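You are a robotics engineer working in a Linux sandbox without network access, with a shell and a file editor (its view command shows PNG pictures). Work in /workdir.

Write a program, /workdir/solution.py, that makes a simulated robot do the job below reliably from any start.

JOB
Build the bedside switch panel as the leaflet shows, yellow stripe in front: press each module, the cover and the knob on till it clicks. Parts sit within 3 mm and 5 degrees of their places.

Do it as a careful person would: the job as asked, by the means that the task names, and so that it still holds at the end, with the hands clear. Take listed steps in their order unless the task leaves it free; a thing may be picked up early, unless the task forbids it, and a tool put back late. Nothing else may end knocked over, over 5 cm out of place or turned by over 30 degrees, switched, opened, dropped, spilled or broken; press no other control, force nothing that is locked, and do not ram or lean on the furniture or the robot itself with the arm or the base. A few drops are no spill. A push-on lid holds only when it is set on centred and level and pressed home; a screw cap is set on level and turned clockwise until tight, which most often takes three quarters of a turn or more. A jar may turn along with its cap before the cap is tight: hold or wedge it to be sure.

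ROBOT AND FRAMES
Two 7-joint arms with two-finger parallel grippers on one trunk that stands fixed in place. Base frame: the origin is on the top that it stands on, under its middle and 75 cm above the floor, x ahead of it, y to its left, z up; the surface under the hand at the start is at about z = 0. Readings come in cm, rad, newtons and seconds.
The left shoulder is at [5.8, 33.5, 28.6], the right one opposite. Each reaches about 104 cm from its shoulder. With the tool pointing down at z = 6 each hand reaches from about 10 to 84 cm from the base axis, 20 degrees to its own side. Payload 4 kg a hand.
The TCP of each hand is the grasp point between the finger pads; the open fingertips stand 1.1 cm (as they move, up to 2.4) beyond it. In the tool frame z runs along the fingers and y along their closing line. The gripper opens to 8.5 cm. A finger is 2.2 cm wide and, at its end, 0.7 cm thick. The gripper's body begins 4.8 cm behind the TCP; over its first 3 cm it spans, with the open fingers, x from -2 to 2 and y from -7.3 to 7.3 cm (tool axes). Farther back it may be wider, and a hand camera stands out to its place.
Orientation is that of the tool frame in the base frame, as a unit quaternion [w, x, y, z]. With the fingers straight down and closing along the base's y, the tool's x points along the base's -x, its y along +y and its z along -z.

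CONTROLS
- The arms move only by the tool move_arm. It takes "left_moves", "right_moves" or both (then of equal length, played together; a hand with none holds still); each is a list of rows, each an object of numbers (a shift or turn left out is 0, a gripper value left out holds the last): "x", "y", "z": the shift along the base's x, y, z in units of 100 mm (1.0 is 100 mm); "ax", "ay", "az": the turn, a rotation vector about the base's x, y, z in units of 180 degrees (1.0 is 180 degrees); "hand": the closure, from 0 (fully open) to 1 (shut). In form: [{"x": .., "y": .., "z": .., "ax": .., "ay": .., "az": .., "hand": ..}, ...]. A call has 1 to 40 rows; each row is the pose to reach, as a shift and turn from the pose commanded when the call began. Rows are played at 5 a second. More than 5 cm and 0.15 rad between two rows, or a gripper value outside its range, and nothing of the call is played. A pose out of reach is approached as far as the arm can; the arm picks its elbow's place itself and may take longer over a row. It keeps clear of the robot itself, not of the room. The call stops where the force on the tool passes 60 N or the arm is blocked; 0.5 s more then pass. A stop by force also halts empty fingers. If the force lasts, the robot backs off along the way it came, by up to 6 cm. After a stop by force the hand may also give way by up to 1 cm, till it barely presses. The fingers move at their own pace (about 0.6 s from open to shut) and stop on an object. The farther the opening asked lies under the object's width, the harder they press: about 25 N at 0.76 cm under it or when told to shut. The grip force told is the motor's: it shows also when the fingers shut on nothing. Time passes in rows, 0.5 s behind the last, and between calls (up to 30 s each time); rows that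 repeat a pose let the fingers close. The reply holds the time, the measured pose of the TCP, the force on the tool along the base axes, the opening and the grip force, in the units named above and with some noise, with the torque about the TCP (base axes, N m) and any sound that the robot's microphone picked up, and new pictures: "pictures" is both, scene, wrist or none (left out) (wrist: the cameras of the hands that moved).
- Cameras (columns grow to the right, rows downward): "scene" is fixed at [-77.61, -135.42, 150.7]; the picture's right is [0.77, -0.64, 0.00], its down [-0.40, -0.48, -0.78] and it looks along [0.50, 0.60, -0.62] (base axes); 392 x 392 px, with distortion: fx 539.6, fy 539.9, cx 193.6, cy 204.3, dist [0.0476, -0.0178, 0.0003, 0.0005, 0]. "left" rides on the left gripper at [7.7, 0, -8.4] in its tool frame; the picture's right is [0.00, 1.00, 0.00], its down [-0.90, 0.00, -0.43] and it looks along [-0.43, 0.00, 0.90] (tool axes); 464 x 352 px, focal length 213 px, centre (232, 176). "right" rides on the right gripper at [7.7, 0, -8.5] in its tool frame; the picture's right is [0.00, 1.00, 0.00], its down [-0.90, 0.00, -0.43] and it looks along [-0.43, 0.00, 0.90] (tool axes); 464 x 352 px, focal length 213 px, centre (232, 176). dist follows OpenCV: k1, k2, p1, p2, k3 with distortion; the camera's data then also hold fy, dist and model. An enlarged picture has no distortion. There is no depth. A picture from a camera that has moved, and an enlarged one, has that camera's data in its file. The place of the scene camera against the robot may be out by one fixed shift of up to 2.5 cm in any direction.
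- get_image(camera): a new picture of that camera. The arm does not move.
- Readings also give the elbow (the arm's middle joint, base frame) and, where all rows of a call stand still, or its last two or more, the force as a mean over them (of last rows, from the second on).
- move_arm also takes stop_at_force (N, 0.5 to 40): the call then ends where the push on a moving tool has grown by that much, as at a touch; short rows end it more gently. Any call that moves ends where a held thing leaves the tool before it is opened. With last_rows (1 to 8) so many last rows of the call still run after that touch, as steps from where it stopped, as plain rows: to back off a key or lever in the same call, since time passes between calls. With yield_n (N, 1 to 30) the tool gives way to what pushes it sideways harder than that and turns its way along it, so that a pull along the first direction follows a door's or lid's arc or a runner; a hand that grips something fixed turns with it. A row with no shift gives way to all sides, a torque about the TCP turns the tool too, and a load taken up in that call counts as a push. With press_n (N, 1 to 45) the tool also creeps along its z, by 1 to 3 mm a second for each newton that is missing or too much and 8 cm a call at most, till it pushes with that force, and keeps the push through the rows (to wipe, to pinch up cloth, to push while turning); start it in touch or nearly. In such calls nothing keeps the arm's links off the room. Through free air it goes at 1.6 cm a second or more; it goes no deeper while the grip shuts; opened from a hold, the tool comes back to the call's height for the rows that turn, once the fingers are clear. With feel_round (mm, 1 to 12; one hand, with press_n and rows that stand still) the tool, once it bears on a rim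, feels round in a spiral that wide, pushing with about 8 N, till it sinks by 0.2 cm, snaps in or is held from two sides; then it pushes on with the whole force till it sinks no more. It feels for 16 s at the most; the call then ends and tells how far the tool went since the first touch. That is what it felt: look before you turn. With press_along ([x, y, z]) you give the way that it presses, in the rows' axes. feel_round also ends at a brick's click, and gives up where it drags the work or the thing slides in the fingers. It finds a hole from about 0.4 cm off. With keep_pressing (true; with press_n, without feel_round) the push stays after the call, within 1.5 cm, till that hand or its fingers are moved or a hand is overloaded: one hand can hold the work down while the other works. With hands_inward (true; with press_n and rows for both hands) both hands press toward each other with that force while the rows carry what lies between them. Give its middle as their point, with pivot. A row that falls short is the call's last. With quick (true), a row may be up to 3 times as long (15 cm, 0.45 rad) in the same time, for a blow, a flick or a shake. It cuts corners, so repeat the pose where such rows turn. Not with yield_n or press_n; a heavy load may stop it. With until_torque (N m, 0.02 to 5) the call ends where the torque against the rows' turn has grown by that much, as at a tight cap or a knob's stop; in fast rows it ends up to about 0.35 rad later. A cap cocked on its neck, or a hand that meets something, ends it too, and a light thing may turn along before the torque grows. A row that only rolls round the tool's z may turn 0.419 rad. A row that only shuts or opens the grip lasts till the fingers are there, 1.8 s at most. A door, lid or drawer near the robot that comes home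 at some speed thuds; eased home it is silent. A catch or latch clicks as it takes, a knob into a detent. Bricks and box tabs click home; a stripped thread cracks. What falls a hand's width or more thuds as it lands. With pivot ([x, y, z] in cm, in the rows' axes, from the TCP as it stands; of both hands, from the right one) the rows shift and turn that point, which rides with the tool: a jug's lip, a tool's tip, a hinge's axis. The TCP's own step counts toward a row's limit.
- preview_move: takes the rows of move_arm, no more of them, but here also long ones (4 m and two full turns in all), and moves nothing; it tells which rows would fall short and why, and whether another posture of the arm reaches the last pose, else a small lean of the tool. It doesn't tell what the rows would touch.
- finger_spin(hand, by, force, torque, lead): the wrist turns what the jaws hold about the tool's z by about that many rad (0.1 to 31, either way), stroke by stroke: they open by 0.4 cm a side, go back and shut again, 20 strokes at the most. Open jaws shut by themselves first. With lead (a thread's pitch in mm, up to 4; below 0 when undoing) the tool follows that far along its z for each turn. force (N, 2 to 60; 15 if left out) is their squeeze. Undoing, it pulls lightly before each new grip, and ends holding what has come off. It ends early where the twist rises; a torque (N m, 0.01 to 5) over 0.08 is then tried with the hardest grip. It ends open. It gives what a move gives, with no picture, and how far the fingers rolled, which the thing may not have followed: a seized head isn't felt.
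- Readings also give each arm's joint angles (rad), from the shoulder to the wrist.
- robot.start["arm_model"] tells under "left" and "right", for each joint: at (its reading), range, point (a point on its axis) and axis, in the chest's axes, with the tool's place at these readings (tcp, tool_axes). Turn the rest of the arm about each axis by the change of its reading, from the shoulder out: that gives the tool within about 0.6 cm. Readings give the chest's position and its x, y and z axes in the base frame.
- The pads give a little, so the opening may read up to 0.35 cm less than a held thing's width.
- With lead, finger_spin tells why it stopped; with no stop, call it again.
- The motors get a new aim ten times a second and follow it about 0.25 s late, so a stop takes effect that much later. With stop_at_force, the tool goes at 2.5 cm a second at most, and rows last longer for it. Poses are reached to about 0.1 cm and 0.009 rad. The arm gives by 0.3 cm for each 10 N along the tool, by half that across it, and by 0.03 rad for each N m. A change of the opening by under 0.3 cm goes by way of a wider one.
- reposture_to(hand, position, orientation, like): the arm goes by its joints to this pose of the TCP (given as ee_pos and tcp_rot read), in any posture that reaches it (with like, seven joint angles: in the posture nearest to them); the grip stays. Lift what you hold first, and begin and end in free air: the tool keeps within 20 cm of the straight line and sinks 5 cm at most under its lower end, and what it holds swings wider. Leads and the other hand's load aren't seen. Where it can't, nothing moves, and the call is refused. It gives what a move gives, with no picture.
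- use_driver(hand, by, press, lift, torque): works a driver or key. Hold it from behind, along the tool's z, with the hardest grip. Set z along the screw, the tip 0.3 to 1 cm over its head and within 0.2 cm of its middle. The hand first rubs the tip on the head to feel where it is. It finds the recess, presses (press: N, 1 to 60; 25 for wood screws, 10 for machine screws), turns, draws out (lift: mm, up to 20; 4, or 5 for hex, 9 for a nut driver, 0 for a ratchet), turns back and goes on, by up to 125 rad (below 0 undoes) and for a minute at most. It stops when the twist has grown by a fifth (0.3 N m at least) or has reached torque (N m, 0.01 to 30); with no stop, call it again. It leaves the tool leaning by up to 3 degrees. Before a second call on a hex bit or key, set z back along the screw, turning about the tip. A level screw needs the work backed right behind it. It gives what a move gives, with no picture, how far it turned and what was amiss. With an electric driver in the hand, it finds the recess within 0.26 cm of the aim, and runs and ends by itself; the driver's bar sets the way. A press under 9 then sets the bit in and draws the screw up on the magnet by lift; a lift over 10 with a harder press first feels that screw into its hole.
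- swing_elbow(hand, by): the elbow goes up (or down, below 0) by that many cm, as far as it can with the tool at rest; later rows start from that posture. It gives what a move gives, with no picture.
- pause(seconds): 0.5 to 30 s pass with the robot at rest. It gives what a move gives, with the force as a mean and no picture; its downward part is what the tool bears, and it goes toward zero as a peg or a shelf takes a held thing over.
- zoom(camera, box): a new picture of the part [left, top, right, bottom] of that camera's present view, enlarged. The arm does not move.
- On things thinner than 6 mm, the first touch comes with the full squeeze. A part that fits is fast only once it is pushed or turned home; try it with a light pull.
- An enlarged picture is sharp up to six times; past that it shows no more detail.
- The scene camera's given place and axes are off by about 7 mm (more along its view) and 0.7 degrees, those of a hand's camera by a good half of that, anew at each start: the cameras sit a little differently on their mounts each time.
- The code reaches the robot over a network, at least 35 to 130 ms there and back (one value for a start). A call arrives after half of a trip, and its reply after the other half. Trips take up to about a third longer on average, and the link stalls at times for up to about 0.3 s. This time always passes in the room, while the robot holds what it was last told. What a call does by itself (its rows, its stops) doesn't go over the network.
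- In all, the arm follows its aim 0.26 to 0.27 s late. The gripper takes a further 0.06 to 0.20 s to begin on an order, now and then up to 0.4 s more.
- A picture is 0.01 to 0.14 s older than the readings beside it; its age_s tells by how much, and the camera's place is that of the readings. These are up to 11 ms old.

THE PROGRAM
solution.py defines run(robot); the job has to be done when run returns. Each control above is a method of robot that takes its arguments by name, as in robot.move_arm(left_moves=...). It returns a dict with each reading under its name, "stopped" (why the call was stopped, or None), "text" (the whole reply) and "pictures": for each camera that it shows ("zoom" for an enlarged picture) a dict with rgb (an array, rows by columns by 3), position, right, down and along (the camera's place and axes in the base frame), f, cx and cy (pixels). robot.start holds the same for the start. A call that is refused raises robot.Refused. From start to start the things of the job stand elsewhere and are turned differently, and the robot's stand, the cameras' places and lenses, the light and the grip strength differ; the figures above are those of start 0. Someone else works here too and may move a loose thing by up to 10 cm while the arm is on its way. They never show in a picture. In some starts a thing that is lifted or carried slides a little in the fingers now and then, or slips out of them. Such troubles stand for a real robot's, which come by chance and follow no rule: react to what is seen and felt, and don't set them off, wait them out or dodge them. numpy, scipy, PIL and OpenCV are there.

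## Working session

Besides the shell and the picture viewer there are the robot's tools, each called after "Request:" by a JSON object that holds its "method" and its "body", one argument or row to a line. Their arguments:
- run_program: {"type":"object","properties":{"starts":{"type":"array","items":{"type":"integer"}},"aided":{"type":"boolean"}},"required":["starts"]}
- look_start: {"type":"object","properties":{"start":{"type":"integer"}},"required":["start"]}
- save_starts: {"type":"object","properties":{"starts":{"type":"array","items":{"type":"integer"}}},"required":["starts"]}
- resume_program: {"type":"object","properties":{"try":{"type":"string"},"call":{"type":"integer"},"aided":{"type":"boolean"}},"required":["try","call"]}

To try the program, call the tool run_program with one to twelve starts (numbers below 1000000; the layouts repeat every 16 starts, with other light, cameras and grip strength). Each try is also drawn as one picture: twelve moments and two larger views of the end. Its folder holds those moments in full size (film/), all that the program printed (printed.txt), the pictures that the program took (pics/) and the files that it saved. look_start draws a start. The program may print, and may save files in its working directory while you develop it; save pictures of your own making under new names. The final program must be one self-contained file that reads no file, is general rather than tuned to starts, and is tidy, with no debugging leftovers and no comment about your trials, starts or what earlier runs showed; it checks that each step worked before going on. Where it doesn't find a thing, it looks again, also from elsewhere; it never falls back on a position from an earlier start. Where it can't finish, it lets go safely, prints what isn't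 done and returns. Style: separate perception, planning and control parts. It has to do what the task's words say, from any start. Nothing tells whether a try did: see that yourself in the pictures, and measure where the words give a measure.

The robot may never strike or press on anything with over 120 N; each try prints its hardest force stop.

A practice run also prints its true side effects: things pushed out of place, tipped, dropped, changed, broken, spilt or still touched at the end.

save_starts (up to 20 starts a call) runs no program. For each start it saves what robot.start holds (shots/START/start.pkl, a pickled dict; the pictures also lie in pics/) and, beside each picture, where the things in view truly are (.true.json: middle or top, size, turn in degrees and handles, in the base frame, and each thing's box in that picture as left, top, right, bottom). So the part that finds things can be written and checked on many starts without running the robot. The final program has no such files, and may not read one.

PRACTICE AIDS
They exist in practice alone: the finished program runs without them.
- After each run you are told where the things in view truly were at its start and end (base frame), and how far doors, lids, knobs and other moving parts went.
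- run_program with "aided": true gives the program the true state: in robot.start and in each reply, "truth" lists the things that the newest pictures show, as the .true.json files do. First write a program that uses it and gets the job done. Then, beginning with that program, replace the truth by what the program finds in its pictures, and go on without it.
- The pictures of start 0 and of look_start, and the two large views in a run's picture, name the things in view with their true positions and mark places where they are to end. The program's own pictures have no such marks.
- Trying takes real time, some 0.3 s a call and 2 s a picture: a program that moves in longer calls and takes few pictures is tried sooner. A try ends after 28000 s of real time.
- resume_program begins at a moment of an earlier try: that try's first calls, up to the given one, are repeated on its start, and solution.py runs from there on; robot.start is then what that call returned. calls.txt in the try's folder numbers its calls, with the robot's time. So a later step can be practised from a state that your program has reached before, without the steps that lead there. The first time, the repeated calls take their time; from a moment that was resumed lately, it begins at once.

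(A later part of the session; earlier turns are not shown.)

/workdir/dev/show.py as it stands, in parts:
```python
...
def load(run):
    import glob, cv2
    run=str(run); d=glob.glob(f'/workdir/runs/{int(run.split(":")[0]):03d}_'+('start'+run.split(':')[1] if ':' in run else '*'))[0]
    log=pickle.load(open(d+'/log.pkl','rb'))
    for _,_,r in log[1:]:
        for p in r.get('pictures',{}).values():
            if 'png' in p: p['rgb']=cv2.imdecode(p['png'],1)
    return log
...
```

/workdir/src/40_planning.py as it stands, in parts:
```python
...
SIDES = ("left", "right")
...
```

```bash
cd /workdir; cat src/50_control.py
```

```text
# ======================================================================================
# Control
# ======================================================================================

class Hand:
    """Moves one arm and its fingers, keeps its readings and takes pictures with its camera."""

    def __init__(self, robot, side):
        self.robot, self.side = robot, side
        self.clicks = 0
        self.read(robot.start)
        self.lens = robot.start["pictures"][side]
        self.mount = inv(self.tool) @ camera_pose(self.lens)
        self.correction = np.eye(4)

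    def read(self, reply):
        w, x, y, z = reply[f"{self.side}_tcp_rot"]
        self.tool = pose(reply[f"{self.side}_ee_pos"], Rotation.from_quat((x, y, z, w)).as_matrix())
        self.gap = reply[f"{self.side}_finger_gap"]
        self.force = np.array(reply[f"{self.side}_wrist_force"])
        self.winding = sum(reply[f"{self.side}_joint angles"][4::2])
        self.elbow = np.array(reply[f"{self.side}_elbow"])
        self.clicks += any(sound in str(reply.get("heard")) for sound in ("snap", "click"))
        return not reply["stopped"]

    def play(self, rows, **options):
        return self.read(self.robot.move_arm(**{f"{self.side}_moves": rows}, **options))

    def follow(self, path, gap=None, **options):
        """Goes through the poses and comes to rest; False if something stopped it."""
        origin, path = self.tool, path + path[-1:] * 2
        for first in range(0, len(path), 24):
            rows = []
            for T in path[first:first + 24]:
                motion = np.r_[(T[:3, 3] - origin[:3, 3]) / 10, rotation_between(origin, T) / math.pi]
                rows.append(dict(zip(("x", "y", "z", "ax", "ay", "az"), motion.tolist())))
                if gap is not None:
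                    rows[-1]["hand"] = 1 - gap / FULL_GAP
            if not self.play(rows, **options):
                return False
            origin = T
        return True

    def go(self, goal, step=3.0, **options):
        return self.follow(line(self.tool, goal, step), **options)

    def rise(self, by, step=1.5, **options):
        return self.go(shift(z=by) @ self.tool, step, **options)

    def settle(self, goal):
        """Goes to a near pose in free air and takes out what is left of the error."""
        for _ in range(4):
            self.go(goal, 1.0)
            if norm((self.tool - goal)[:2, 3]) < 0.06 and angle(self.tool, goal) < 0.3:
                break

    def feel_in(self, force):
        """Presses down and feels round for the hole."""
        self.play([{}] * 3, press_n=force, press_along=[0, 0, -1], feel_round=3)

    def set_gap(self, gap):
        self.play([{"hand": 1 - gap / FULL_GAP}])

    def lift_elbow(self):
        self.read(self.robot.swing_elbow(hand=self.side, by=40))

    def look(self, points=None, margin=1.0):
        """A picture enlarged round the points, or the whole picture."""
        height, width = self.lens["rgb"].shape[:2]
        size, corner = np.array([width, height], float), np.zeros(2)
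        if points is not None:
            seen = apply(inv(self.tool @ self.mount @ self.correction), points)
            depth = np.maximum(seen[:, 2:], 3.0)
            pixels = np.clip((self.lens["cx"], self.lens["cy"]) + self.lens["f"] * seen[:, :2] / depth, 0, size)
            span = np.ptp(pixels, axis=0) + 2 * margin * self.lens["f"] / depth.mean()
            window = size * np.clip((span / size).max(), 1 / 6, 1)
            corner = np.clip((pixels.min(0) + pixels.max(0) - window) / 2, 0, size - window)
            size = window
        reply = self.robot.zoom(camera=self.side, box=np.r_[corner, corner + size].tolist())
        return View(reply["pictures"]["zoom"], self.tool, self.gap, self.correction)
```

```bash
cd /workdir; cat src/60_job.py
```

```text
# ======================================================================================
# The job
# ======================================================================================

VIEW_HEIGHT = 28.0
TILE = np.array([(-8.5, -11.5, 0), (8.5, 11.5, 0)])     # what one enlarged picture covers
PATIENCE = 14           # attempts at one step


class Setback(Exception):
    """Something went wrong; it can be tried again after a new look."""


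@dataclass(eq=False)
class Load:
    side: str
    kind: Kind
    grasp: Grasp
    hold: np.ndarray        # the tool's pose in the part's axes, as last seen
    home: np.ndarray        # where it is to go, in the frame's axes
    attempts: int = 0


class Job:
    def __init__(self, robot):
        self.robot = robot
        self.hands = {side: Hand(robot, side) for side in SIDES}
        self.arms = {side: Arm(robot.start, side) for side in SIDES}
        self.border = np.array([(1.0, 0, -60), (0, 1.0, -60), (0, -1.0, -60)])
        self.frame, self.boards, self.loose, self.done = None, [], [], []
        self.refuted = []       # things that were not there on a closer look
        self.load = None
        self.lost_at = None     # near where the part in work was last known, if it is not known now

    @property
    def clicks(self):
        return sum(hand.clicks for hand in self.hands.values())

    # ---- moving about ----------------------------------------------------------------

    def room(self, side, *without):
        things = self.boards + self.loose + ([self.frame] if self.frame else [])
        other = self.arms[SIDES[side == "left"]]
        return Room(self.arms[side], other, self.border, [thing for thing in things if thing not in without])

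    def move(self, side, goal, gap=None):
        hand, arm = self.hands[side], self.arms[side]
        balls = hand_balls(max(hand.gap, gap or 0))
        if self.load and self.load.side == side:
            balls, gap = np.vstack([balls, load_balls(self.load.kind, self.load.hold)]), None
        path = plan_route(self.room(side), hand.tool, hand.winding, goal, balls)
        arrived = path and hand.follow(path, gap) and distance(hand.tool, goal) < 1.0 and angle(hand.tool, goal) < 4
        self.check_load()
        if not arrived:
            arm.failures.append(goal)
            raise Setback(f"the {side} arm was stopped on its way" if path else f"the {side} arm has no clear way")
        if norm(hand.elbow - arm.elbow(hand.tool)) > 12:
            hand.lift_elbow()

    def park(self, side):
        if distance(self.hands[side].tool, self.arms[side].parking()) > 2:
            self.move(side, self.arms[side].parking(), FULL_GAP)

    def travel(self, side, goal, gap=None):
        self.park(SIDES[side == "left"])
        self.move(side, goal, gap)

    def check_load(self):
        if self.load and self.hands[self.load.side].gap < self.load.grasp.width - 0.6:
            load, self.load = self.load, None
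            self.lost_at = (self.lost_at + 2 * self.hands[load.side].tool[:3, 3]) / 3
            raise Setback(f"the {load.kind.name} slipped out of the fingers")

    def persist(self, action, *arguments, attempts=PATIENCE):
        """Repeats an action until it ends without a setback; False if it never does."""
        for _ in range(attempts):
            try:
                action(*arguments)
                return True
            except (Setback, self.robot.Refused) as setback:
                print(f"Setback: {setback}.")
                for hand in self.hands.values():
                    if hand.tool[2, 3] < 7.5 and not self.load:
                        hand.go(hand.tool @ BACK_OFF, 1.5)
        return False

    # ---- looking ---------------------------------------------------------------------

    def look_down(self, point, height=VIEW_HEIGHT, headings=(180, 135, 225, 90, 270), sides=SIDES):
        """Brings the camera of the handier arm over the point and gives that hand."""
        options = {side: plan_view(self.room(side), point, height, headings) for side in sides}
        side = min(options, key=lambda side: options[side][0] + norm(self.hands[side].tool[:2, 3] - point[:2]) / 20)
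        self.travel(side, options[side][1], FULL_GAP)
        return self.hands[side]

    def survey(self):
        """Finds the boards, the frame and the parts, and takes the cameras' mounting errors out."""
        for hand in self.hands.values():
            if hand.tool[2, 3] < 33:
                hand.rise(34 - hand.tool[2, 3], 3.0)
        for side in SIDES:
            self.park(side)
        views, frames = [], []
        for x, y in ((26, -12), (26, 12), (18, 0), (33, 0), (22, -25), (22, 25)):
            views.append(self.look_down(np.array([x, y]), 31.0, sides=[SIDES[y < 0]]).look())
            frames = clearest(frames + find_upright(views[-1], FRAME))
            if frames and len(views) > 1:
                break
        else:
            raise Setback("the frame is not in sight")
        self.boards, self.frame = find_boards(views), frames[0]
        self.border = work_border(self.boards + [self.frame])
        for side in SIDES:
            self.calibrate(side)
        for board in sorted(self.boards, key=lambda board: board.centre[1]):
            self.scan(board.centre)

    def calibrate(self, side):
        views = [self.look_down(self.frame.centre, height, (yaw, yaw + 25, yaw - 25), [side]).look(self.frame.corners)
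                 for yaw, height in ((180, VIEW_HEIGHT), (90, 13.0), (180, 13.0), (270, 13.0))]
        correction, T = calibrate(views, self.frame.pose)
        if min(likeness([view], FRAME.shape, T) for view in views) < SURE:
            raise Setback("the frame did not stay where it was")
        self.hands[side].correction, self.frame.pose = correction, T

    def renew_frame(self, views, others=()):
        frame = track_frame(views, self.frame, others)
        if frame.score < SURE:
            self.frame.score = 0.0
            raise Setback("the frame is no longer where it was")
        self.frame = frame

    def find_frame(self):
        """Looks for the frame from above its last place, and then from round about."""
        for offset in ((0, 0), (4, 12), (4, -12), (-6, 0), (10, 0)):
            spot = np.clip(self.frame.centre[:2] + offset, (16, -30), (34, 30))
            frame = track_frame([self.look_down(spot).look()], self.frame)
            if frame.score > LIKELY:
                self.frame = frame
                self.border = work_border(self.boards + [frame])
                return
        raise Setback("the frame is not in sight")

    def credit(self, thing):
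        """How clearly a thing was seen, less what a closer look has refuted in that place."""
        return thing.score - 0.1 * sum(old.kind is thing.kind and norm(old.centre - thing.centre) < 1.5 for old in self.refuted)

    def in_stock(self, kind):
        """The loose parts of a kind that were seen most clearly, no more than are still needed."""
        things = sorted((thing for thing in self.loose if thing.kind is kind), key=self.credit, reverse=True)
        return things[:sum(step.kind is kind for step in LEAFLET[len(self.done):])]

    def scan(self, point):
        """Renews what is known of the upright loose parts round a point."""
        view = self.look_down(point).look(np.r_[point[:2], 3.0] + TILE, 1.5)
        kinds = dict.fromkeys(step.kind for step in LEAFLET[len(self.done):])
        seen = [thing for kind in kinds for thing in find_upright(view, kind, self.boards, [self.frame])
                if self.credit(thing) > SURE and not thing.overlaps(self.frame)]
        unseen = [thing for thing in self.loose if not view.contains(view.project(thing.corners)).all()]
        self.loose = clearest(seen + unseen)
        return view

    def search(self, kind):
        """Looks for a part, in any way it may lie, first where it was last known and then everywhere."""
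        places = [np.array([x, y, 0.0]) for x in (18, 31) for y in range(-45, 46, 15)]
        if self.lost_at is not None:
            places = [self.lost_at] + sorted(places, key=lambda place: norm(place - self.lost_at))
        needed, fallen = sum(step.kind is kind for step in LEAFLET[len(self.done):]), []
        for count, place in enumerate(places):
            views = [self.scan(place)]
            if len(self.in_stock(kind)) == needed:
                return
            views += [self.look_down(place + offset).look(np.r_[place[:2], 3.0] + TILE, 1.5)
                      for offset in ((5, 11, 0), (5, -11, 0))]
            fallen = sorted(fallen + find_fallen(views, kind, self.loose + [self.frame]), key=self.credit, reverse=True)
            if fallen and self.credit(fallen[0]) > max(0.72 - 0.04 * count, LIKELY):
                self.loose.append(fallen[0])
                return
        if not self.in_stock(kind):
            raise Setback(f"the {kind.name} is nowhere to be seen")

    def remeasure(self, hand, thing, slack):
        """Renews a loose part's pose from close by and tells how far it is from where it was thought to be."""
        view, others = hand.look(thing.corners), self.loose + [self.frame]
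        poses = [fit([view], thing.kind.shape, thing.pose, slack, reach, others) for reach in (0.6, 0.3)]
        seen = clearest([Thing(thing.kind, T, likeness([view], thing.kind.shape, T, others)) for T in poses])[0]
        if seen.score < SURE:
            self.refuted.append(thing)
            raise Setback(f"the {thing.kind.name} is no longer where it was")
        moved, thing.pose = abs(seen.corners - thing.corners).max(), seen.pose
        return moved

    def look_at_place(self, step):
        """The part of a step if it stands in its place, at home or higher, seen from two sides."""
        place = Thing(step.kind, self.frame.pose @ step.home)
        views = []
        for headings in ((90, 115, 135), (270, 245, 225)):
            hand = self.look_down(place.centre, 15.0, headings)
            views += [hand.look(), hand.look(place.corners, 2.0)]
        self.renew_frame(views, [place])
        seen = measure_placed(views, step, self.frame)
        return seen if seen.score > SURE and right_colour(views, step.kind, seen.pose, [self.frame]) else None

    def at_home(self, step, thing):
        home = self.frame.pose @ step.home
        return thing is not None and distance(thing.pose, home) < 0.4 and angle(thing.pose, home) < 5

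    # ---- the frame -------------------------------------------------------------------

    def face_frame(self):
        """Turns the frame's stripe to the robot, and draws the frame out to where the hands can work on it."""
        if self.frame.score < LIKELY:
            self.find_frame()
        if abs(wrap(heading(self.frame.pose) - FRONT)) < 8 and self.frame.pose[0, 3] > 18:
            return
        spot = plan_turning_spot(self.room("left", self.frame), self.frame)
        options = {side: plan_frame_grasp(self.room(side, self.frame), self.frame, spot) for side in SIDES}
        side = min(options, key=lambda side: options[side][0])
        hand, (_, hold, (start, *stations)) = self.hands[side], options[side]

        def look():
            self.renew_frame([hand.look()])
            if distance(self.frame.pose, start) > 1.0:
                raise Setback("the frame has moved")

        self.travel(side, start @ hold @ BACK_OFF, RIB_SPAN + 1.1)
        look()
        hand.go(shift(z=2) @ self.frame.pose @ hold)
        if not hand.go(self.frame.pose @ hold, 0.3, stop_at_force=6):
            raise Setback("the fingers met something at the frame")
        look()
        hand.set_gap(0)
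        if abs(hand.gap - RIB_SPAN) < 0.4:
            over, turned = (shift(z=1.0) @ T @ hold for T in stations)
            (hand.rise(1.0, 0.3) and hand.go(over, 1.0) and hand.follow(self.arms[side].sweep(over, turned, hand.winding, False))
             and hand.rise(-1.0, 0.3))
            held = hand.tool @ inv(hold)
            self.frame.pose = shift(*held[:2, 3]) @ turn(Z, heading(held))
        hand.set_gap(RIB_SPAN + 1.1)
        hand.rise(8)
        self.renew_frame([hand.look()])
        if abs(wrap(heading(self.frame.pose) - FRONT)) > 8 or self.frame.pose[0, 3] < 18:
            raise Setback("the frame did not come along")

    # ---- taking a part up and putting it down ----------------------------------------

    def next_transfer(self, step):
        """The cheapest plan for a part of the step's kind; one that lies on the frame comes first."""
        things = self.in_stock(step.kind)
        plans = [plan_handling([self.room(side, thing) for side in SIDES], thing, step, self.frame)
                 for thing in [thing for thing in things if thing.overlaps(self.frame)] or things]
        return min(filter(None, plans), key=lambda plan: plan.cost + 5 * (not plan.goal.overlaps(self.frame)), default=None)

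    def fetch(self, step):
        """Takes up a part of the step's kind so that it can be set in; one that lies badly is set upright first."""
        for _ in range(5):
            if not self.in_stock(step.kind) or self.lost_at is not None:
                self.search(step.kind)
            plan = self.next_transfer(step)
            if not plan:
                things = self.in_stock(step.kind)
                self.refuted += things
                self.loose = [thing for thing in self.loose if thing not in things]
                self.lost_at = things[0].centre
                break
            self.pick(plan.side, plan.thing, plan.grasp, plan.goal.pose)
            if plan.goal.overlaps(self.frame):
                return
            self.set_down(plan.goal.pose)
        raise Setback(f"no way was found to grip the {step.kind.name}")

    def pick(self, side, thing, grasp, goal):
        hand, upright = self.hands[side], tilt(thing.pose) < 2
        self.travel(side, thing.pose @ grasp.hold @ BACK_OFF, grasp.opening)
        self.loose.remove(thing)
        self.lost_at = thing.centre
        self.remeasure(hand, thing, ANY_HEIGHT if upright else ANY_WAY)
        hand.go(thing.pose @ grasp.hold @ shift(z=-2.5))
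        if not hand.go(thing.pose @ grasp.hold, 0.3, stop_at_force=5):
            self.arms[side].failures.append(hand.tool)
            raise Setback(f"the fingers met something at the {thing.kind.name}")
        if self.remeasure(hand, thing, ANY_HEIGHT if upright else ANY_WAY) > 0.45:
            raise Setback(f"the {thing.kind.name} has moved")
        hand.set_gap(0)
        if abs(hand.gap - grasp.width) > 0.4:
            hand.set_gap(grasp.opening)
            self.arms[side].failures.append(hand.tool)
            raise Setback(f"the {thing.kind.name} was not gripped")
        self.load = Load(side, thing.kind, grasp, grasp.hold, inv(self.frame.pose) @ goal)

    def look_at_load(self, target):
        """Renews how the part sits in the fingers, if it is seen; gives it and the views, which also show the target."""
        hand, kind = self.hands[self.load.side], self.load.kind
        held = Thing(kind, hand.tool @ inv(self.load.hold))
        views = [hand.look(), hand.look(np.vstack([held.corners, Thing(kind, target).corners]))]
        held = measure_held(views, held)
        if held.score > LIKELY:
            self.load.hold = inv(held.pose) @ hand.tool
        return held, views

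    def let_go(self):
        load, self.load = self.load, None
        hand = self.hands[load.side]
        self.lost_at = Thing(load.kind, hand.tool @ inv(load.hold)).centre
        hand.set_gap(load.grasp.opening)
        hand.go(hand.tool @ BACK_OFF, 1.5)

    def set_down(self, rest):
        hand = self.hands[self.load.side]
        self.travel(self.load.side, shift(z=3.0) @ rest @ self.load.hold)
        self.look_at_load(rest)
        hand.go(shift(z=2.0) @ rest @ self.load.hold, 1.0)
        hand.go(shift(z=-1.0) @ rest @ self.load.hold, 0.15, stop_at_force=3)
        self.let_go()

    def put_back(self):
        room, load = self.room(self.load.side), self.load
        rests = plan_rests(room, self.boards, load.kind, np.eye(4))
        if not rests:
            raise Setback(f"there is no room to put the {load.kind.name} down")
        self.set_down(min(rests, key=lambda rest: room.cost(rest @ load.hold, hand_balls(load.grasp.opening), 0.3)))

    # ---- one step of the leaflet -----------------------------------------------------

    def align(self, step):
        """Brings the held part over its home; gives the tool's pose with the part at home."""
        load, up = self.load, shift(z=HOVER - step.home[2, 3])
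        hand = self.hands[load.side]
        for _ in range(5):
            self.travel(load.side, up @ self.frame.pose @ load.home @ load.hold)
            held, views = self.look_at_load(self.frame.pose @ load.home)
            if held.score < LIKELY:
                raise Setback(f"the {step.kind.name} is not seen in the fingers")
            self.renew_frame(views, [held])
            tool = self.frame.pose @ load.home @ load.hold
            if distance(up @ tool, hand.tool) < 0.5 and angle(tool, hand.tool) < 3:
                return tool
        raise Setback(f"the {step.kind.name} could not be lined up")

    def insert(self, step):
        """Sets the held part into its place, pushes it as far as the fingers can go and lets go."""
        self.load.attempts += 1
        hand, tool, clicks = self.hands[self.load.side], self.align(step), self.clicks
        release = min(release_height(self.room(self.load.side), tool, self.load.grasp, step.entry), step.entry - 0.5)

        def stuck():
            self.check_load()
            return self.clicks == clicks and hand.tool[2, 3] - tool[2, 3] > step.entry - 0.4

        hand.settle(shift(z=step.entry + 0.4) @ tool)
        self.check_load()
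        hand.go(shift(z=max(release, step.entry - 0.9)) @ tool, 0.12, stop_at_force=9)
        if stuck() and self.load.attempts > 1:
            hand.feel_in(10)
        if stuck():
            raise Setback(f"the {step.kind.name} does not go in")
        if self.clicks == clicks:
            hand.rise(tool[2, 3] + (release or -0.6) - hand.tool[2, 3], 0.12, stop_at_force=17)
        self.let_go()
        return hand

    def press(self, step):
        """Presses the part on with the fingertips; tells whether its top was then felt at the height of its home."""
        heights = []
        for x in (-9.9, 9.9) if step.kind is COVER else (0.0,):
            spot, gap = self.frame.pose @ step.home @ shift(x, 0, step.kind.size[2]), 2.0 if step.kind is FAN else 0.0
            options = {side: plan_press(self.room(side), spot, gap, self.hands[side].tool) for side in SIDES}
            side = min(options, key=lambda side: options[side][0] + distance(self.hands[side].tool, spot) / 60)
            hand, tool = self.hands[side], options[side][1]
            self.travel(side, shift(z=step.entry + 1.5) @ tool, gap)
            touched = not hand.go(shift(z=-1.2) @ tool, 0.15, stop_at_force=24)
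            heights.append(hand.tool[2, 3] - tool[2, 3] if touched else -math.inf)
            hand.rise(5)
        return max(map(abs, heights)) < 0.3

    def mount(self, step, clicks):
        """Does what is left to do of a step; clicks is how many had been heard before it."""
        if self.load and self.load.attempts > 2:
            self.put_back()
        if not self.load and self.frame.score < LIKELY:
            self.find_frame()
        placed = None
        if not self.load and self.lost_at is not None and self.frame.distance([self.lost_at])[0] < 6:
            placed = self.look_at_place(step)
        if not placed:
            if not self.load:
                self.fetch(step)
            hand = self.insert(step)
            views = [hand.look(), hand.look(Thing(step.kind, self.frame.pose @ step.home).corners, 2.0)]
            placed = measure_placed(views, step, self.frame)
            self.renew_frame(views, [placed])
            placed = measure_placed(views, step, self.frame)
            if placed.score < SURE:
                raise Setback(f"the {step.kind.name} is not seen in its place")
        if self.clicks == clicks or not self.at_home(step, placed):
            felt_home = self.press(step)
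            if not (felt_home or self.clicks > clicks) or not self.at_home(step, self.look_at_place(step)):
                raise Setback(f"the {step.kind.name} has not clicked home")

    def withdraw(self):
        """Puts down what is still held and takes both hands away."""
        if self.load and not self.persist(self.put_back, attempts=2) and self.load:
            self.hands[self.load.side].rise(-self.hands[self.load.side].tool[2, 3], 0.3, stop_at_force=3)
            self.let_go()
        for side in sorted(SIDES, key=lambda side: self.hands[side].tool[2, 3]):
            self.persist(self.park, side, attempts=3)

    def run(self):
        if self.persist(self.survey, attempts=4):
            if not self.persist(self.face_frame, attempts=6):
                print("Not done: turning the frame's stripe to the front.")
            for step in LEAFLET:
                self.lost_at = None
                if not self.persist(self.mount, step, self.clicks):
                    break
                self.done.append(step)
                self.frame.kind = panel(self.done)
        self.withdraw()
        left = [step.kind.name for step in LEAFLET[len(self.done):]]
        print(f"Not done: {', '.join(left)}." if left else "The panel is built.")


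def run(robot):
    Job(robot).run()
```

```bash
cd /workdir; sed -n 250,290p src/20_kit.py; sed -n 1,150p src/30_perception.py
```

```text
def panel(steps):
    """The frame with the parts of these steps on it."""
    shape = Shape(FRAME.shape.spacing).add(FRAME.shape, np.eye(4))
    for step in steps:
        shape.add(step.kind.shape, step.home, GRID_TOP + 0.1)
    return replace(FRAME, shape=shape)


FULL_GAP, FINGER_WIDTH, FINGER_END = 8.5, 2.2, 0.75


def fingertip(gap):
    """How far the fingertips stand beyond the TCP; they swing on links of 5.7 cm."""
    return math.sqrt(5.7 ** 2 - (gap / 2 - 0.6) ** 2) - 3.28


def hand_solids(gap):
    """What of the fingers and the palm may hide things from the hand's camera, in the tool's axes."""
    tip = fingertip(gap)
    fingers = [box((0, side * (gap / 2 + out), tip - back), size) for side in (-1, 1)
               for out, back, size in ((0.7, 2.0, (2.6, 1.7, 4.3)), (1.2, 6.0, (4.0, 4.4, 4.4)))]
    return np.array(fingers + [box((0, 0, -6.2), (4.2, 8.0, 3.0))])


@functools.lru_cache
def hand_balls(gap):
    """The hand, its camera and the wrist as balls (x, y, z, radius) in the tool's axes."""
    tip, half = fingertip(gap), FINGER_WIDTH / 2
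    balls = [(0, 0, -8.5, 4.0)] + [(0, 0, z, 4.7) for z in (-14, -20, -26, -31)]
    for side in (-1, 1):
        balls += [(x, side * (gap / 2 + y), tip - z, 0.0) for x in np.linspace(-half, half, 5)
                  for y in (0, FINGER_END) for z in (0, 0.9, 1.8, 3.0)]
        balls += [(0, side * (gap / 2 + 1.2), tip - 5.0, 1.6), (0, side * max(4.35, 0.2 * gap + 3.3), -6.3, 2.1),
                  (7.7, side * 2.1, -9.7, 2.5)]
    return np.array(balls)


# ======================================================================================
# Perception
# ======================================================================================

SEARCH_AREA = np.array([(4.0, -62.0), (48.0, 62.0)])
LIKELY, SURE = 0.5, 0.62    # the likeness that is worth a closer look, and the one that settles it
# How far (cm, rad) a fit may move a part along and about its axes.
ON_A_LEVEL = (2, 2, 0, 0, 0, 0.5)
ANY_HEIGHT = (2, 2, 1, 0.01, 0.01, 0.5)
ANY_WAY = (1, 1, 1, 0.3, 0.3, 0.3)
IN_THE_PANEL = (0.05, 0.05, 0.5, 0.01, 0.01, 0.02)
IN_THE_HAND = (1, 0.1, 0.5, 0.005, 0.2, 0.02)


def camera_pose(picture):
    axes = np.array([picture["right"], picture["down"], picture["along"]]).T
    return pose(picture["position"], Rotation.from_matrix(axes).as_matrix())


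class View:
    """A picture from a hand's camera, with the pose and the opening of that hand."""

    def __init__(self, picture, tool, gap, correction):
        self.given, self.correction = camera_pose(picture), correction
        self.focal, self.centre = picture["f"], np.array([picture["cx"], picture["cy"]])
        self.image = cv2.GaussianBlur(picture["rgb"].astype(np.float32), (0, 0), 0.7)
        self.tool, self.gap = tool, gap

    @property
    def camera(self):
        return self.given @ self.correction

    @property
    def eye(self):
        return self.camera[:3, 3]

    def project(self, points):
        seen = apply(inv(self.camera), points)
        return self.centre + self.focal * seen[..., :2] / np.maximum(seen[..., 2:], 0.1)

    def scale(self, point):
        """Pixels to the centimetre at the point."""
        return self.focal / max(apply(inv(self.camera), point)[2], 1.0)

    def contains(self, pixels):
        return ((pixels > 3) & (pixels < np.array(self.image.shape[1::-1]) - 3)).all(-1)

    def sample(self, pixels):
        where = (pixels - 0.5).astype(np.float32).reshape(len(pixels), -1, 2)
        colours = cv2.remap(self.image, where, None, cv2.INTER_LINEAR, borderMode=cv2.BORDER_REPLICATE)
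        return colours.reshape(pixels.shape[:-1] + (3,))

    def from_above(self, height, density, area=SEARCH_AREA):
        """An area at that height redrawn as a plan: its places, their log colours and which are in good view."""
        xs, ys = (np.arange(low, high, 1 / density) for low, high in area.T)
        places = np.dstack(np.broadcast_arrays(xs[None, :], ys[:, None], height))
        pixels = self.project(places)
        steep = self.eye[2] - height > 0.42 * norm(places - self.eye, axis=2)
        return places, np.log(self.sample(pixels) + 10), self.contains(pixels) & steep

    def unhidden(self, points, things):
        """Tells for each point whether it is in the picture, and not behind a finger or one of the things."""
        clear = self.contains(self.project(points))
        for solids, T in [(hand_solids(self.gap), self.tool)] + [(t.kind.shape.solids, t.pose) for t in things]:
            clear &= ~behind(apply(inv(T), self.eye), apply(inv(T), points), solids)
        return clear


# ---- fitting a shape to the edges in pictures ----------------------------------------

@dataclass(eq=False)
class Match:
    """Where a view shows the chosen edge points of a shape."""
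    view: View
    chosen: np.ndarray
    points: np.ndarray
    worth: np.ndarray
    pixels: np.ndarray
    normal: np.ndarray
    strength: np.ndarray

    def misses(self, T):
        return ((self.view.project(apply(T, self.points)) - self.pixels) * self.normal).sum(1)


def visible_edges(view, shape, T, others):
    chosen, worth = shape.showing(T, view.eye)
    clear = view.unhidden(apply(T, shape.points[chosen]), others)
    return chosen[clear], worth[clear]


def match_edges(view, shape, T, reach, others):
    """Looks across each visible edge, within reach (cm), for the step in colour."""
    chosen, worth = visible_edges(view, shape, T, others)
    points = shape.contour(chosen, apply(inv(T), view.eye))
    if not len(chosen):
        return Match(view, chosen, points, worth, np.zeros((0, 2)), np.zeros((0, 2)), worth)
    pixels = view.project(apply(T, points))
    along = view.project(apply(T, points + 0.01 * shape.along[chosen])) - pixels
    along /= norm(along, axis=1, keepdims=True) + 1e-12
    outward = view.project(apply(T, points + 0.01 * shape.out[chosen])) - pixels
    normal = along[:, ::-1] * (-1, 1)
    normal *= np.where((outward * normal).sum(1, keepdims=True) < 0, -1, 1)

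    span = max(2, round(reach * view.scale(T[:3, 3])))
    offsets = np.arange(-span - 2, span + 3.0)
    profile = view.sample(pixels[:, None, None] + offsets[:, None, None] * normal[:, None, None]
                          + np.array([[-1.0], [0.0], [1.0]]) * along[:, None, None]).mean(2)
    steps = profile[:, :-2] - profile[:, 2:]
    size = norm(steps, axis=2)
    ink = shape.ink[chosen]
    right_way = (steps * ink[:, None]).sum(2) >= 0.4 * size * norm(ink, axis=1, keepdims=True)
    peaks = (size[:, 1:-1] >= size[:, :-2]) & (size[:, 1:-1] > size[:, 2:]) & right_way[:, 1:-1]
    score = peaks * np.sqrt(size[:, 1:-1]) * np.exp(-0.7 * (offsets[2:-2] / span) ** 2)
    rows, best = np.arange(len(chosen)), score.argmax(1)
    before, top, after = (size[rows, best + k] for k in range(3))
    offset = offsets[2 + best] + np.clip(0.5 * (before - after) / np.minimum(before - 2 * top + after, -1e-6), -0.5, 0.5)
    strength = np.clip((top - 4) / 14, 0, 1) * (score[rows, best] > 0)
    return Match(view, chosen, points, worth, pixels + offset[:, None] * normal, normal, strength)


def align_edges(views, shape, place, slack, reach, others=()):
    """Finds the numbers, each near zero by its slack, for which place(numbers) puts the shape on its edges."""
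    slack = np.array(slack, float)
    numbers, free = np.zeros(len(slack)), np.eye(len(slack))[slack > 0]
    prior = 1 / slack[slack > 0] ** 2

    def misses(trial):
        T = place(trial)
        return np.concatenate([match.misses(T) for match in matches])

    for share in (1, 0.6, 0.3, 0.15, 0.1):
        T = place(numbers)
        matches = [match_edges(view, shape, T, share * reach, others) for view in views]
        weight = np.concatenate([match.worth * match.strength for match in matches])
        tolerance = np.concatenate([np.full(len(match.chosen), max(0.7, 0.4 * share * reach * match.view.scale(T[:3, 3])))
                                    for match in matches])
        miss = misses(numbers)
        slope = np.stack([(misses(numbers + 1e-4 * unit) - miss) / 1e-4 for unit in free], 1)
        change = np.zeros(len(free))
        for _ in range(4):
            trust = weight / (1 + ((miss + slope @ change) / tolerance) ** 2) ** 2 / tolerance ** 2
            change = -np.linalg.solve(slope.T @ (trust[:, None] * slope) + np.diag(prior),
                                      slope.T @ (trust * miss) + prior * (free @ numbers))
        numbers = numbers + change @ free
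    return place(numbers)


def fit(views, shape, T, slack, reach=0.4, others=(), pivot=None):
    """The pose near T at which the shape fits the views; slack counts along the pivot's axes."""
```

```bash
cd /workdir/dev; ls; cat build.py ed.py tail_rec.py show.py tools.py offline.py t_fall.py
```

```text
base.py
build.py
corr_12_6.pkl
ed.py
eng.py
fitall.py
fitdims.py
fitframe.py
fitmods.py
kin.py
mont.py
mount0L.pkl
mount0Lb.pkl
o1.txt
o2.txt
offline.py
p.out
rect.py
show.py
sol.py
sol_old.py
t2.py
t3.py
t_bias.py
t_close.py
t_fall.py
t_find.py
t_plan.py
t_reg.py
t_slide.py
tail_map.py
tail_rec.py
tools.py
import glob, sys
src = ''.join(open(f).read() for f in sorted(glob.glob('/workdir/src/*.py')))
src = src.rstrip('\n') + '\n'
open('/workdir/dev/sol.py', 'w').write(src)
for tail in sys.argv[1:]:
    if tail != 'clean': src += '\n\n' + open(tail).read()
if len(sys.argv) > 1: open('/workdir/solution.py', 'w').write(src)
def sub(f,a,b):
    s=open(f).read(); assert s.count(a)==1,(f,a,s.count(a)); open(f,'w').write(s.replace(a,b))
def between(f,a,b,new):
    s=open(f).read(); i=s.index(a); j=s.index(b,i+1) if b else len(s); open(f,'w').write(s[:i]+new+s[j:])
G,K,P,L,C,J=['/workdir/src/'+n for n in ('10_geometry.py','20_kit.py','30_perception.py','40_planning.py','50_control.py','60_job.py')]
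import pickle, traceback, time
class Recorder:
    def __init__(self, robot):
        self._r, self.start, self.Refused, self.log, self.notes = robot, robot.start, robot.Refused, [('start', {}, robot.start)], []
    def note(self, *a):
        self.notes.append(f'[{len(self.log) - 1}] ' + ' '.join(str(x) for x in a))
    def __getattr__(self, name):
        def call(**kw):
            r = getattr(self._r, name)(**kw)
            self.log.append((name, kw, r))
            if r.get('stopped') or r.get('heard') or ('out of reach' in r.get('text', '') and name != 'swing_elbow'):
                s = 'left' if ('left_moves' in kw or kw.get('hand') == 'left') else 'right'
                self.note('    ', r.get(s + "_ee_pos"), f'F={r.get(s + "_wrist_force")} gap={r.get(s + "_finger_gap")}', r.get('heard') or '', (r.get('stopped') or '')[30:75], 'REACH' * ('out of reach' in r['text']))
            return r
        return call
def _d(x):
    if isinstance(x, (str, bool)): return x
    if isinstance(x, Step): return x.kind.name[:5]
    if isinstance(x, Thing): return f'{x.kind.name[:5]}@{np.round(x.pose[:3, 3], 2)},{heading(x.pose):.0f},{tilt(x.pose):.0f},s{x.score:.2f}'
    if isinstance(x, Grasp): return f'g(w={x.width:.2f},c={x.cost:.1f},lean={180 - tilt(x.hold):.0f})'
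    if isinstance(x, Kind): return x.name[:5]
    if isinstance(x, (tuple, list)): return ' '.join(str(_d(y)) for y in x)
    return ''
def _trace(name):
    f = getattr(Job, name)
    def g(self, *a, **k):
        if name in ('pick', 'press', 'search', 'set_down', 'find_frame', 'put_back'): self.robot.note(name, _d(a))
        try:
            r = f(self, *a, **k)
        except Setback as e:
            if not getattr(e, 'told', 0): self.robot.note('SETBACK', e); e.told = 1
            raise
        if name in ('look_at_place', 'look_at_load', 'press'): self.robot.note(' ', name, '->', _d(r))
        if name in ('search', 'survey'): self.robot.note(' ', name, '->', _d(self.loose))
        if name == 'renew_frame': self.robot.note('   frame', _d(self.frame))
        if name == 'remeasure': self.robot.note('   re', _d(a[1]), round(r, 2))
        return r
    setattr(Job, name, g)
for _n in ('pick', 'press', 'search', 'set_down', 'find_frame', 'put_back', 'look_at_place', 'look_at_load', 'renew_frame', 'remeasure', 'survey', 'mount', 'face_frame'):
    _trace(_n)
_mp = measure_placed
def measure_placed(views, step, frame):
    r = _mp(views, step, frame); _REC.note('   placed', _d(Thing(r.kind, inv(frame.pose @ step.home) @ r.pose, r.score))); return r
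_run = run
def run(robot):
    global _REC
    _REC = rec = Recorder(robot); t0 = time.process_time()
    try:
        _run(rec)
    except Exception:
        rec.note(traceback.format_exc()); print(traceback.format_exc()[-400:])
    print('calls', len(rec.log), 'pictures', sum(n == 'zoom' for n, _, _ in rec.log), 'cpu', round(time.process_time() - t0))
    open('notes.txt', 'w').write('\n'.join(rec.notes) + '\n')
    for _, _, r in rec.log[1:]:
        for p in r.get('pictures', {}).values():
            p['png'] = cv2.imencode('.png', p.pop('rgb'))[1]
    pickle.dump(rec.log, open('log.pkl', 'wb'))
import sys, pickle, numpy as np
def load(run):
    import glob, cv2
    run=str(run); d=glob.glob(f'/workdir/runs/{int(run.split(":")[0]):03d}_'+('start'+run.split(':')[1] if ':' in run else '*'))[0]
    log=pickle.load(open(d+'/log.pkl','rb'))
    for _,_,r in log[1:]:
        for p in r.get('pictures',{}).values():
            if 'png' in p: p['rgb']=cv2.imdecode(p['png'],1)
    return log
if __name__=='__main__':
    log=load(sys.argv[1]); a,b=int(sys.argv[2]),int(sys.argv[3])
    for n,(name,kw,r) in list(enumerate(log))[a:b+1]:
        s='left' if ('left_moves' in kw or kw.get('hand')=='left' or kw.get('camera')=='left') else 'right'
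        o={k:v for k,v in kw.items() if 'moves' not in k and k not in('box','hand','camera')}
        rows=kw.get(s+'_moves',[])
        if name=='zoom':
            print(n,'zoom',s,'f',r['pictures']['zoom']['f'],[(t['name'][:9],t['centre'],t['yaw'],t['tilt']) for t in r.get('truth',[]) if any(t['name'].endswith(k) for k in('module','frame','cover plate','fan knob'))] if len(sys.argv)>4 else '')
        else:
            print(n,name[:5],s[0],len(rows),o or '',r.get('time_s'),r.get(s+'_ee_pos'),'F',r.get(s+'_wrist_force'),'gap',r.get(s+'_finger_gap'),r.get(s+'_grip_force'),*(['q',r.get(s+'_joint angles'),r.get(s+'_elbow')] if len(sys.argv)>5 else []),r.get('heard') or '',(r.get('stopped') or '')[:70])
import sys; sys.path.insert(0,'/workdir/dev')
from sol import *
import time, show
from PIL import Image
np.set_printoptions(precision=2,suppress=True,linewidth=190)
def getview(log,n,corr=None):
    name,kw,r=log[n]; s=kw['camera']
    k=n
    while s+'_ee_pos' not in log[k][2]: k-=1
    q=log[k][2]; w,x,y,z=q[s+'_tcp_rot']
    v=View(r['pictures']['zoom'],pose(q[s+'_ee_pos'],Rotation.from_quat((x,y,z,w)).as_matrix()),q[s+'_finger_gap'],np.eye(4) if corr is None else corr[s])
    v.rgb=r['pictures']['zoom']['rgb']; v.side=s; v.truth=r.get('truth',[])
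    return v
def overlay(view, things, k=2, gain=1.3, others=()):
    im = cv2.resize(np.clip(view.rgb * gain, 0, 255).astype(np.uint8), None, fx=k, fy=k, interpolation=cv2.INTER_CUBIC)
    for t in things:
        shape,T=t.kind.shape,t.pose
        M = match_edges(view, shape, T, 0.08, [o for o in others if o is not t]); idx, m, n, w = M.chosen, M.pixels, M.normal, M.strength
        if not len(idx): continue
        uv = view.project(apply(T, shape.points[idx])); r = abs(((uv - m) * n).sum(1))
        for p, ri, wi in zip(uv, r, w):
            cv2.circle(im, (int((p[0] * k - .5) * 16), int((p[1] * k - .5) * 16)), 20, (0, 255, 0) if ri < max(1,.05*view.scale(T[:3,3])) and wi > 0.1 else (255, 0, 255), -1, cv2.LINE_AA, 4)
    return im
def sheet(ims,cols,path='/workdir/view/a.png'):
    ims=list(ims)
    while len(ims)%cols: ims.append(np.zeros_like(ims[0]))
    Image.fromarray(np.vstack([np.hstack(ims[i:i+cols]) for i in range(0,len(ims),cols)])).save(path)
KINDS={'fan module':FAN,'light module':LIGHT,'privacy module':PRIVACY,'charger module':CHARGER,'three pin module':SOCKET,'cover plate':COVER,'fan knob':KNOB,'switch frame':FRAME}
HALF={FAN:2.15,LIGHT:1.8,PRIVACY:1.8,CHARGER:1.65,SOCKET:1.65,COVER:.5,KNOB:.8,FRAME:1.75}
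def truth(r):
    out=[]
    for t in r if isinstance(r,list) else r.get('truth',[]):
        if t['name'] in KINDS:
            k=KINDS[t['name']]; c=t['centre']; z=c[2]-HALF[k]
            for lv in (0,.8,1.6):
                if abs(z-lv)<.07: z=lv
            th=Thing(k,shift(c[0],c[1],z)@turn(Z,t['yaw'])); th.tilt=t['tilt']; th.c=c; out.append(th)
    return out
def corrections(log):
    corr={}
    zs=[n for n,(name,kw,r) in enumerate(log) if name=='zoom']
    F=[t for t in truth(log[zs[1]][2])+truth(log[zs[0]][2]) if t.kind is FRAME][0].pose
    k=4 if log[zs[5]][1]["camera"]==log[zs[2]][1]["camera"] else 3
    for ns in (zs[2:2+k],zs[2+k:2+2*k]):
        V=[getview(log,n) for n in ns]
        corr[V[0].side],F=calibrate(V,F)
    return corr,F
from tools import *
import pickle, json, glob
class FakeRobot:
    Refused=KeyError
    def __init__(s,start): s.start=start
def board(c,size,yaw):
    shape=Shape(1); shape.solid((0,0,BOARD_TOP/2),(*size,BOARD_TOP))
    return Thing(Kind('board',shape,(*size,BOARD_TOP)),shift(c[0],c[1])@turn(Z,yaw))
def true_list(S):
    out={}
    for f in glob.glob(f'/workdir/shots/{S}/pics/*.true.json'):
        d=json.load(open(f)); d=d if isinstance(d,list) else d.get('things',d.get('truth'))
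        for t in d: out[(t['name'],tuple(t.get('centre',t.get('top',()))))]=t
    return list(out.values())
def make_job(S):
    st=pickle.load(open(f'/workdir/shots/{S}/start.pkl','rb')); job=Job(FakeRobot(st))
    T=truth(true_list(S)); fr=[t for t in T if t.kind is FRAME][0]; loose=[t for t in T if t.kind is not FRAME]
    cov=[t for t in loose if t.kind is COVER][0]; kn=[t for t in loose if t.kind is KNOB][0]
    if not any(t.kind is SOCKET for t in loose): loose.append(Thing(SOCKET,shift(0,10)@kn.pose))
    x0=17 if kn.pose[0,3]<20 else 22; ym=5*round((kn.pose[1,3]+32)/5)
    c=apply(cov.pose,(0,-4.5,0))
    job.boards=[board((x0+4.5,25.5+ym),(20.3,17.3),-90),board(c,(23.3,17.3),heading(cov.pose))]
    job.frame,job.loose=fr,loose; job.border=work_border(job.boards+[fr])
    if not(abs(wrap(heading(fr.pose)-FRONT))<8 and fr.pose[0,3]>18):
        fr.pose=pose(plan_turning_spot(job.room('left',fr),fr))@turn(Z,FRONT)
    for s in SIDES: job.hands[s].tool=job.arms[s].parking()
    return job
def desc(p):
    if not p: return "NONE"
    cost,side,thing,grasp,goal=p.cost,p.side,p.thing,p.grasp,p.goal and p.goal.pose
    if not side: return 'NONE'
    a,b=thing.pose@grasp.hold,goal@grasp.hold
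    tip=apply(grasp.hold,(0,0,fingertip(grasp.width)))
    return f"c{cost:.1f} {side[0]} w{grasp.width:.1f} tip{tip[2]:.2f} lean {180-tilt(a):.0f}{'^' if a[2,0]>0.05 else 'v' if a[2,0]<-.05 else ''}/{180-tilt(b):.0f}{'^' if b[2,0]>0.05 else 'v' if b[2,0]<-.05 else ''}"
from offline import *
from scipy.spatial import ConvexHull
def lies(kind):
    c=kind.shape.corners; com=np.array([0,0,kind.size[2]*(.6 if kind.thickness<kind.size[2] else .5)]); H=ConvexHull(c); out=[]
    for eq,s in zip(H.equations,H.simplices):
        n=eq[:3]; p=com-(com@n+eq[3])*n; A=np.vstack([c[s].T,np.ones(3)]); w=np.linalg.lstsq(A,np.r_[p,1],rcond=None)[0]
        if w.min()>-1e-6 and not any(n@o>.99 for o in out): out.append(n)
    return [pose((0,0,0),Rotation.align_vectors([-Z],[n])[0].as_matrix()) for n in out]
def settle(job,kind,xy,lie,yaw):
    T=shift(*xy)@turn(Z,yaw)@lie@shift(z=-kind.size[2]/2); th=Thing(kind,T); T[2,3]-=th.corners[:,2].min()
    pts=np.vstack([kind.shape.corners,kind.shape.points,kind.shape.solids[:,:3]]); things=job.boards+job.loose+[job.frame]
    for z in (0,.8,3.5,4.6):
        U=shift(z=z+.001)@T; P=apply(U,pts)
        if min(o.distance(P).min() for o in things)>-.01 and all(Thing(kind,U).distance(apply(o.pose,o.kind.shape.points)).min()>0 for o in job.loose):
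            foot=P[P[:,2]<z+.05]
            if z==0 or np.mean([min(o.distance([p])[0] for o in job.boards+[job.frame])<.1 for p in foot])>(.9 if z<1 else .5): return Thing(kind,U)
            return None
def run_case(seed):
    rng=np.random.default_rng(seed); S=rng.integers(16); k=rng.integers(8); job=make_job(S)
    for step in LEAFLET[:k+1]:
        th=min([t for t in job.loose if t.kind is step.kind],key=lambda t:t.pose[1,3]); job.loose.remove(th)
    job.done=LEAFLET[:k]; job.frame.kind=panel(job.done); L=lies(step.kind)
    if step.kind is COVER: L=[np.eye(4)]
    else: L=[l for l in L if tilt(l)>5]
    new=None
    for _ in range(200):
        s=rng.random()**2; xy=(1-s)*th.pose[:2,3]+s*(job.frame.pose@step.home)[:2,3]+rng.normal(0,1.5,2)
        new=settle(job,step.kind,xy,L[rng.integers(len(L))],heading(th.pose)+rng.normal(0,10) if step.kind is COVER else rng.uniform(0,360))
        if new: break
    else: return
    job.loose.append(new); out=[f'{seed} L{S} {step.kind.name[:5]} {new.centre} tilt{tilt(new.pose):.0f} top->{math.degrees(math.atan2(new.pose[1,2],new.pose[0,2])):.0f}']; t=time.time(); final=False
    for n in range(5):
        p=job.next_transfer(step); final=p and p.goal.overlaps(job.frame); out.append(desc(p)+(f' ->{tilt(p.goal.pose):.0f} {p.goal.pose[:2,3].round()}' if p and not final else ''))
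        if not p: final=False; break
        job.loose.remove(p.thing)
        if final: break
        job.loose.append(p.goal)
    print('OK  ' if final else 'FAIL',' | '.join(out).replace(' lean 0/0','').replace('tip','t'),f'{time.time()-t:.0f}s',flush=True)
if __name__=='__main__':
    for seed in eval(sys.argv[1]): run_case(seed)
```

```bash
cd /workdir/dev; export OMP_NUM_THREADS=1; cat > t_arr.py <<'E'
from tools import *
for run in sys.argv[1:]:
    log=show.load(run); last={s:log[0][2] for s in SIDES}; errs=[]
    for name,kw,r in log[1:]:
        if name=='zoom': continue
        s='left' if ('left_moves' in kw or kw.get('hand')=='left') else 'right'
        rows=kw.get(s+'_moves')
        if rows and len(rows)>=3 and rows[-1]==rows[-3] and not r['stopped'] and 'x' in rows[-1]:
            want=np.array(last[s][s+'_ee_pos'])+10*np.array([rows[-1][k] for k in 'xyz'])
            errs.append(norm(want-r[s+'_ee_pos']))
        last[s]=r
    print(run,len(errs),np.percentile(errs,[50,90,97,100]), np.sort(errs)[-6:])
E
python3 t_arr.py 12:12 12:6 12:0; cat t_slide.py; ls ../runs
```

```text
12:12 126 [0.16 0.33 0.66 0.85] [0.6  0.65 0.67 0.68 0.68 0.85]
12:6 150 [0.08 0.17 0.69 6.3 ] [0.68 0.71 0.82 3.21 4.04 6.3 ]
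12:0 626 [0.14 0.26 0.33 0.75] [0.43 0.44 0.47 0.48 0.66 0.75]
from tools import *
import sys
for run in sys.argv[1:]:
    log=show.load(run); print('==',run)
    ref={}
    for n,(name,kw,r) in enumerate(log):
        for s in SIDES:
            if s+'_ee_pos' not in r or 'truth' not in r: continue
            if r[s+'_grip_force']<15 or r[s+'_finger_gap']<1.5:
                if s in ref and r[s+'_grip_force']>15: print(n,'  LOST',ref[s][0],'tcp',r[s+'_ee_pos'],'picked at',ref[s][3],'call',ref[s][4], r['time_s']-ref[s][5])
                ref.pop(s,None); continue
            w,x,y,z=r[s+'_tcp_rot']; T=pose(r[s+'_ee_pos'],Rotation.from_quat((x,y,z,w)).as_matrix())
            c=[(norm(np.array(t['centre'])-T[:3,3]),t) for t in r['truth'] if t['name'] in KINDS]
            if not c: continue
            d,t=min(c,key=lambda a:a[0])
            if d>6: continue
            p=apply(inv(T),t['centre'])
            if s not in ref: ref[s]=(t['name'],p,t['tilt'],r[s+'_ee_pos'],n,r['time_s'])
            elif norm(p-ref[s][1])>0.2 and abs(r[s+'_wrist_force'][2])<3 and not r.get('heard'):
                print(n,t['name'],'moved in hand',p-ref[s][1],'tilt',ref[s][2],'->',t['tilt'],'tcp',r[s+'_ee_pos'],'lean',round(180-tilt(T))); ref[s]=(t['name'],p,t['tilt'])+ref[s][3:]
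002_start0
003_start15
004_start0
005_start0
006_start0
007_start0
009_start0
010_start0
010_start10
010_start12
010_start6
011_start0
011_start6
012_start0
012_start12
012_start6
013_start6
014_start0
```

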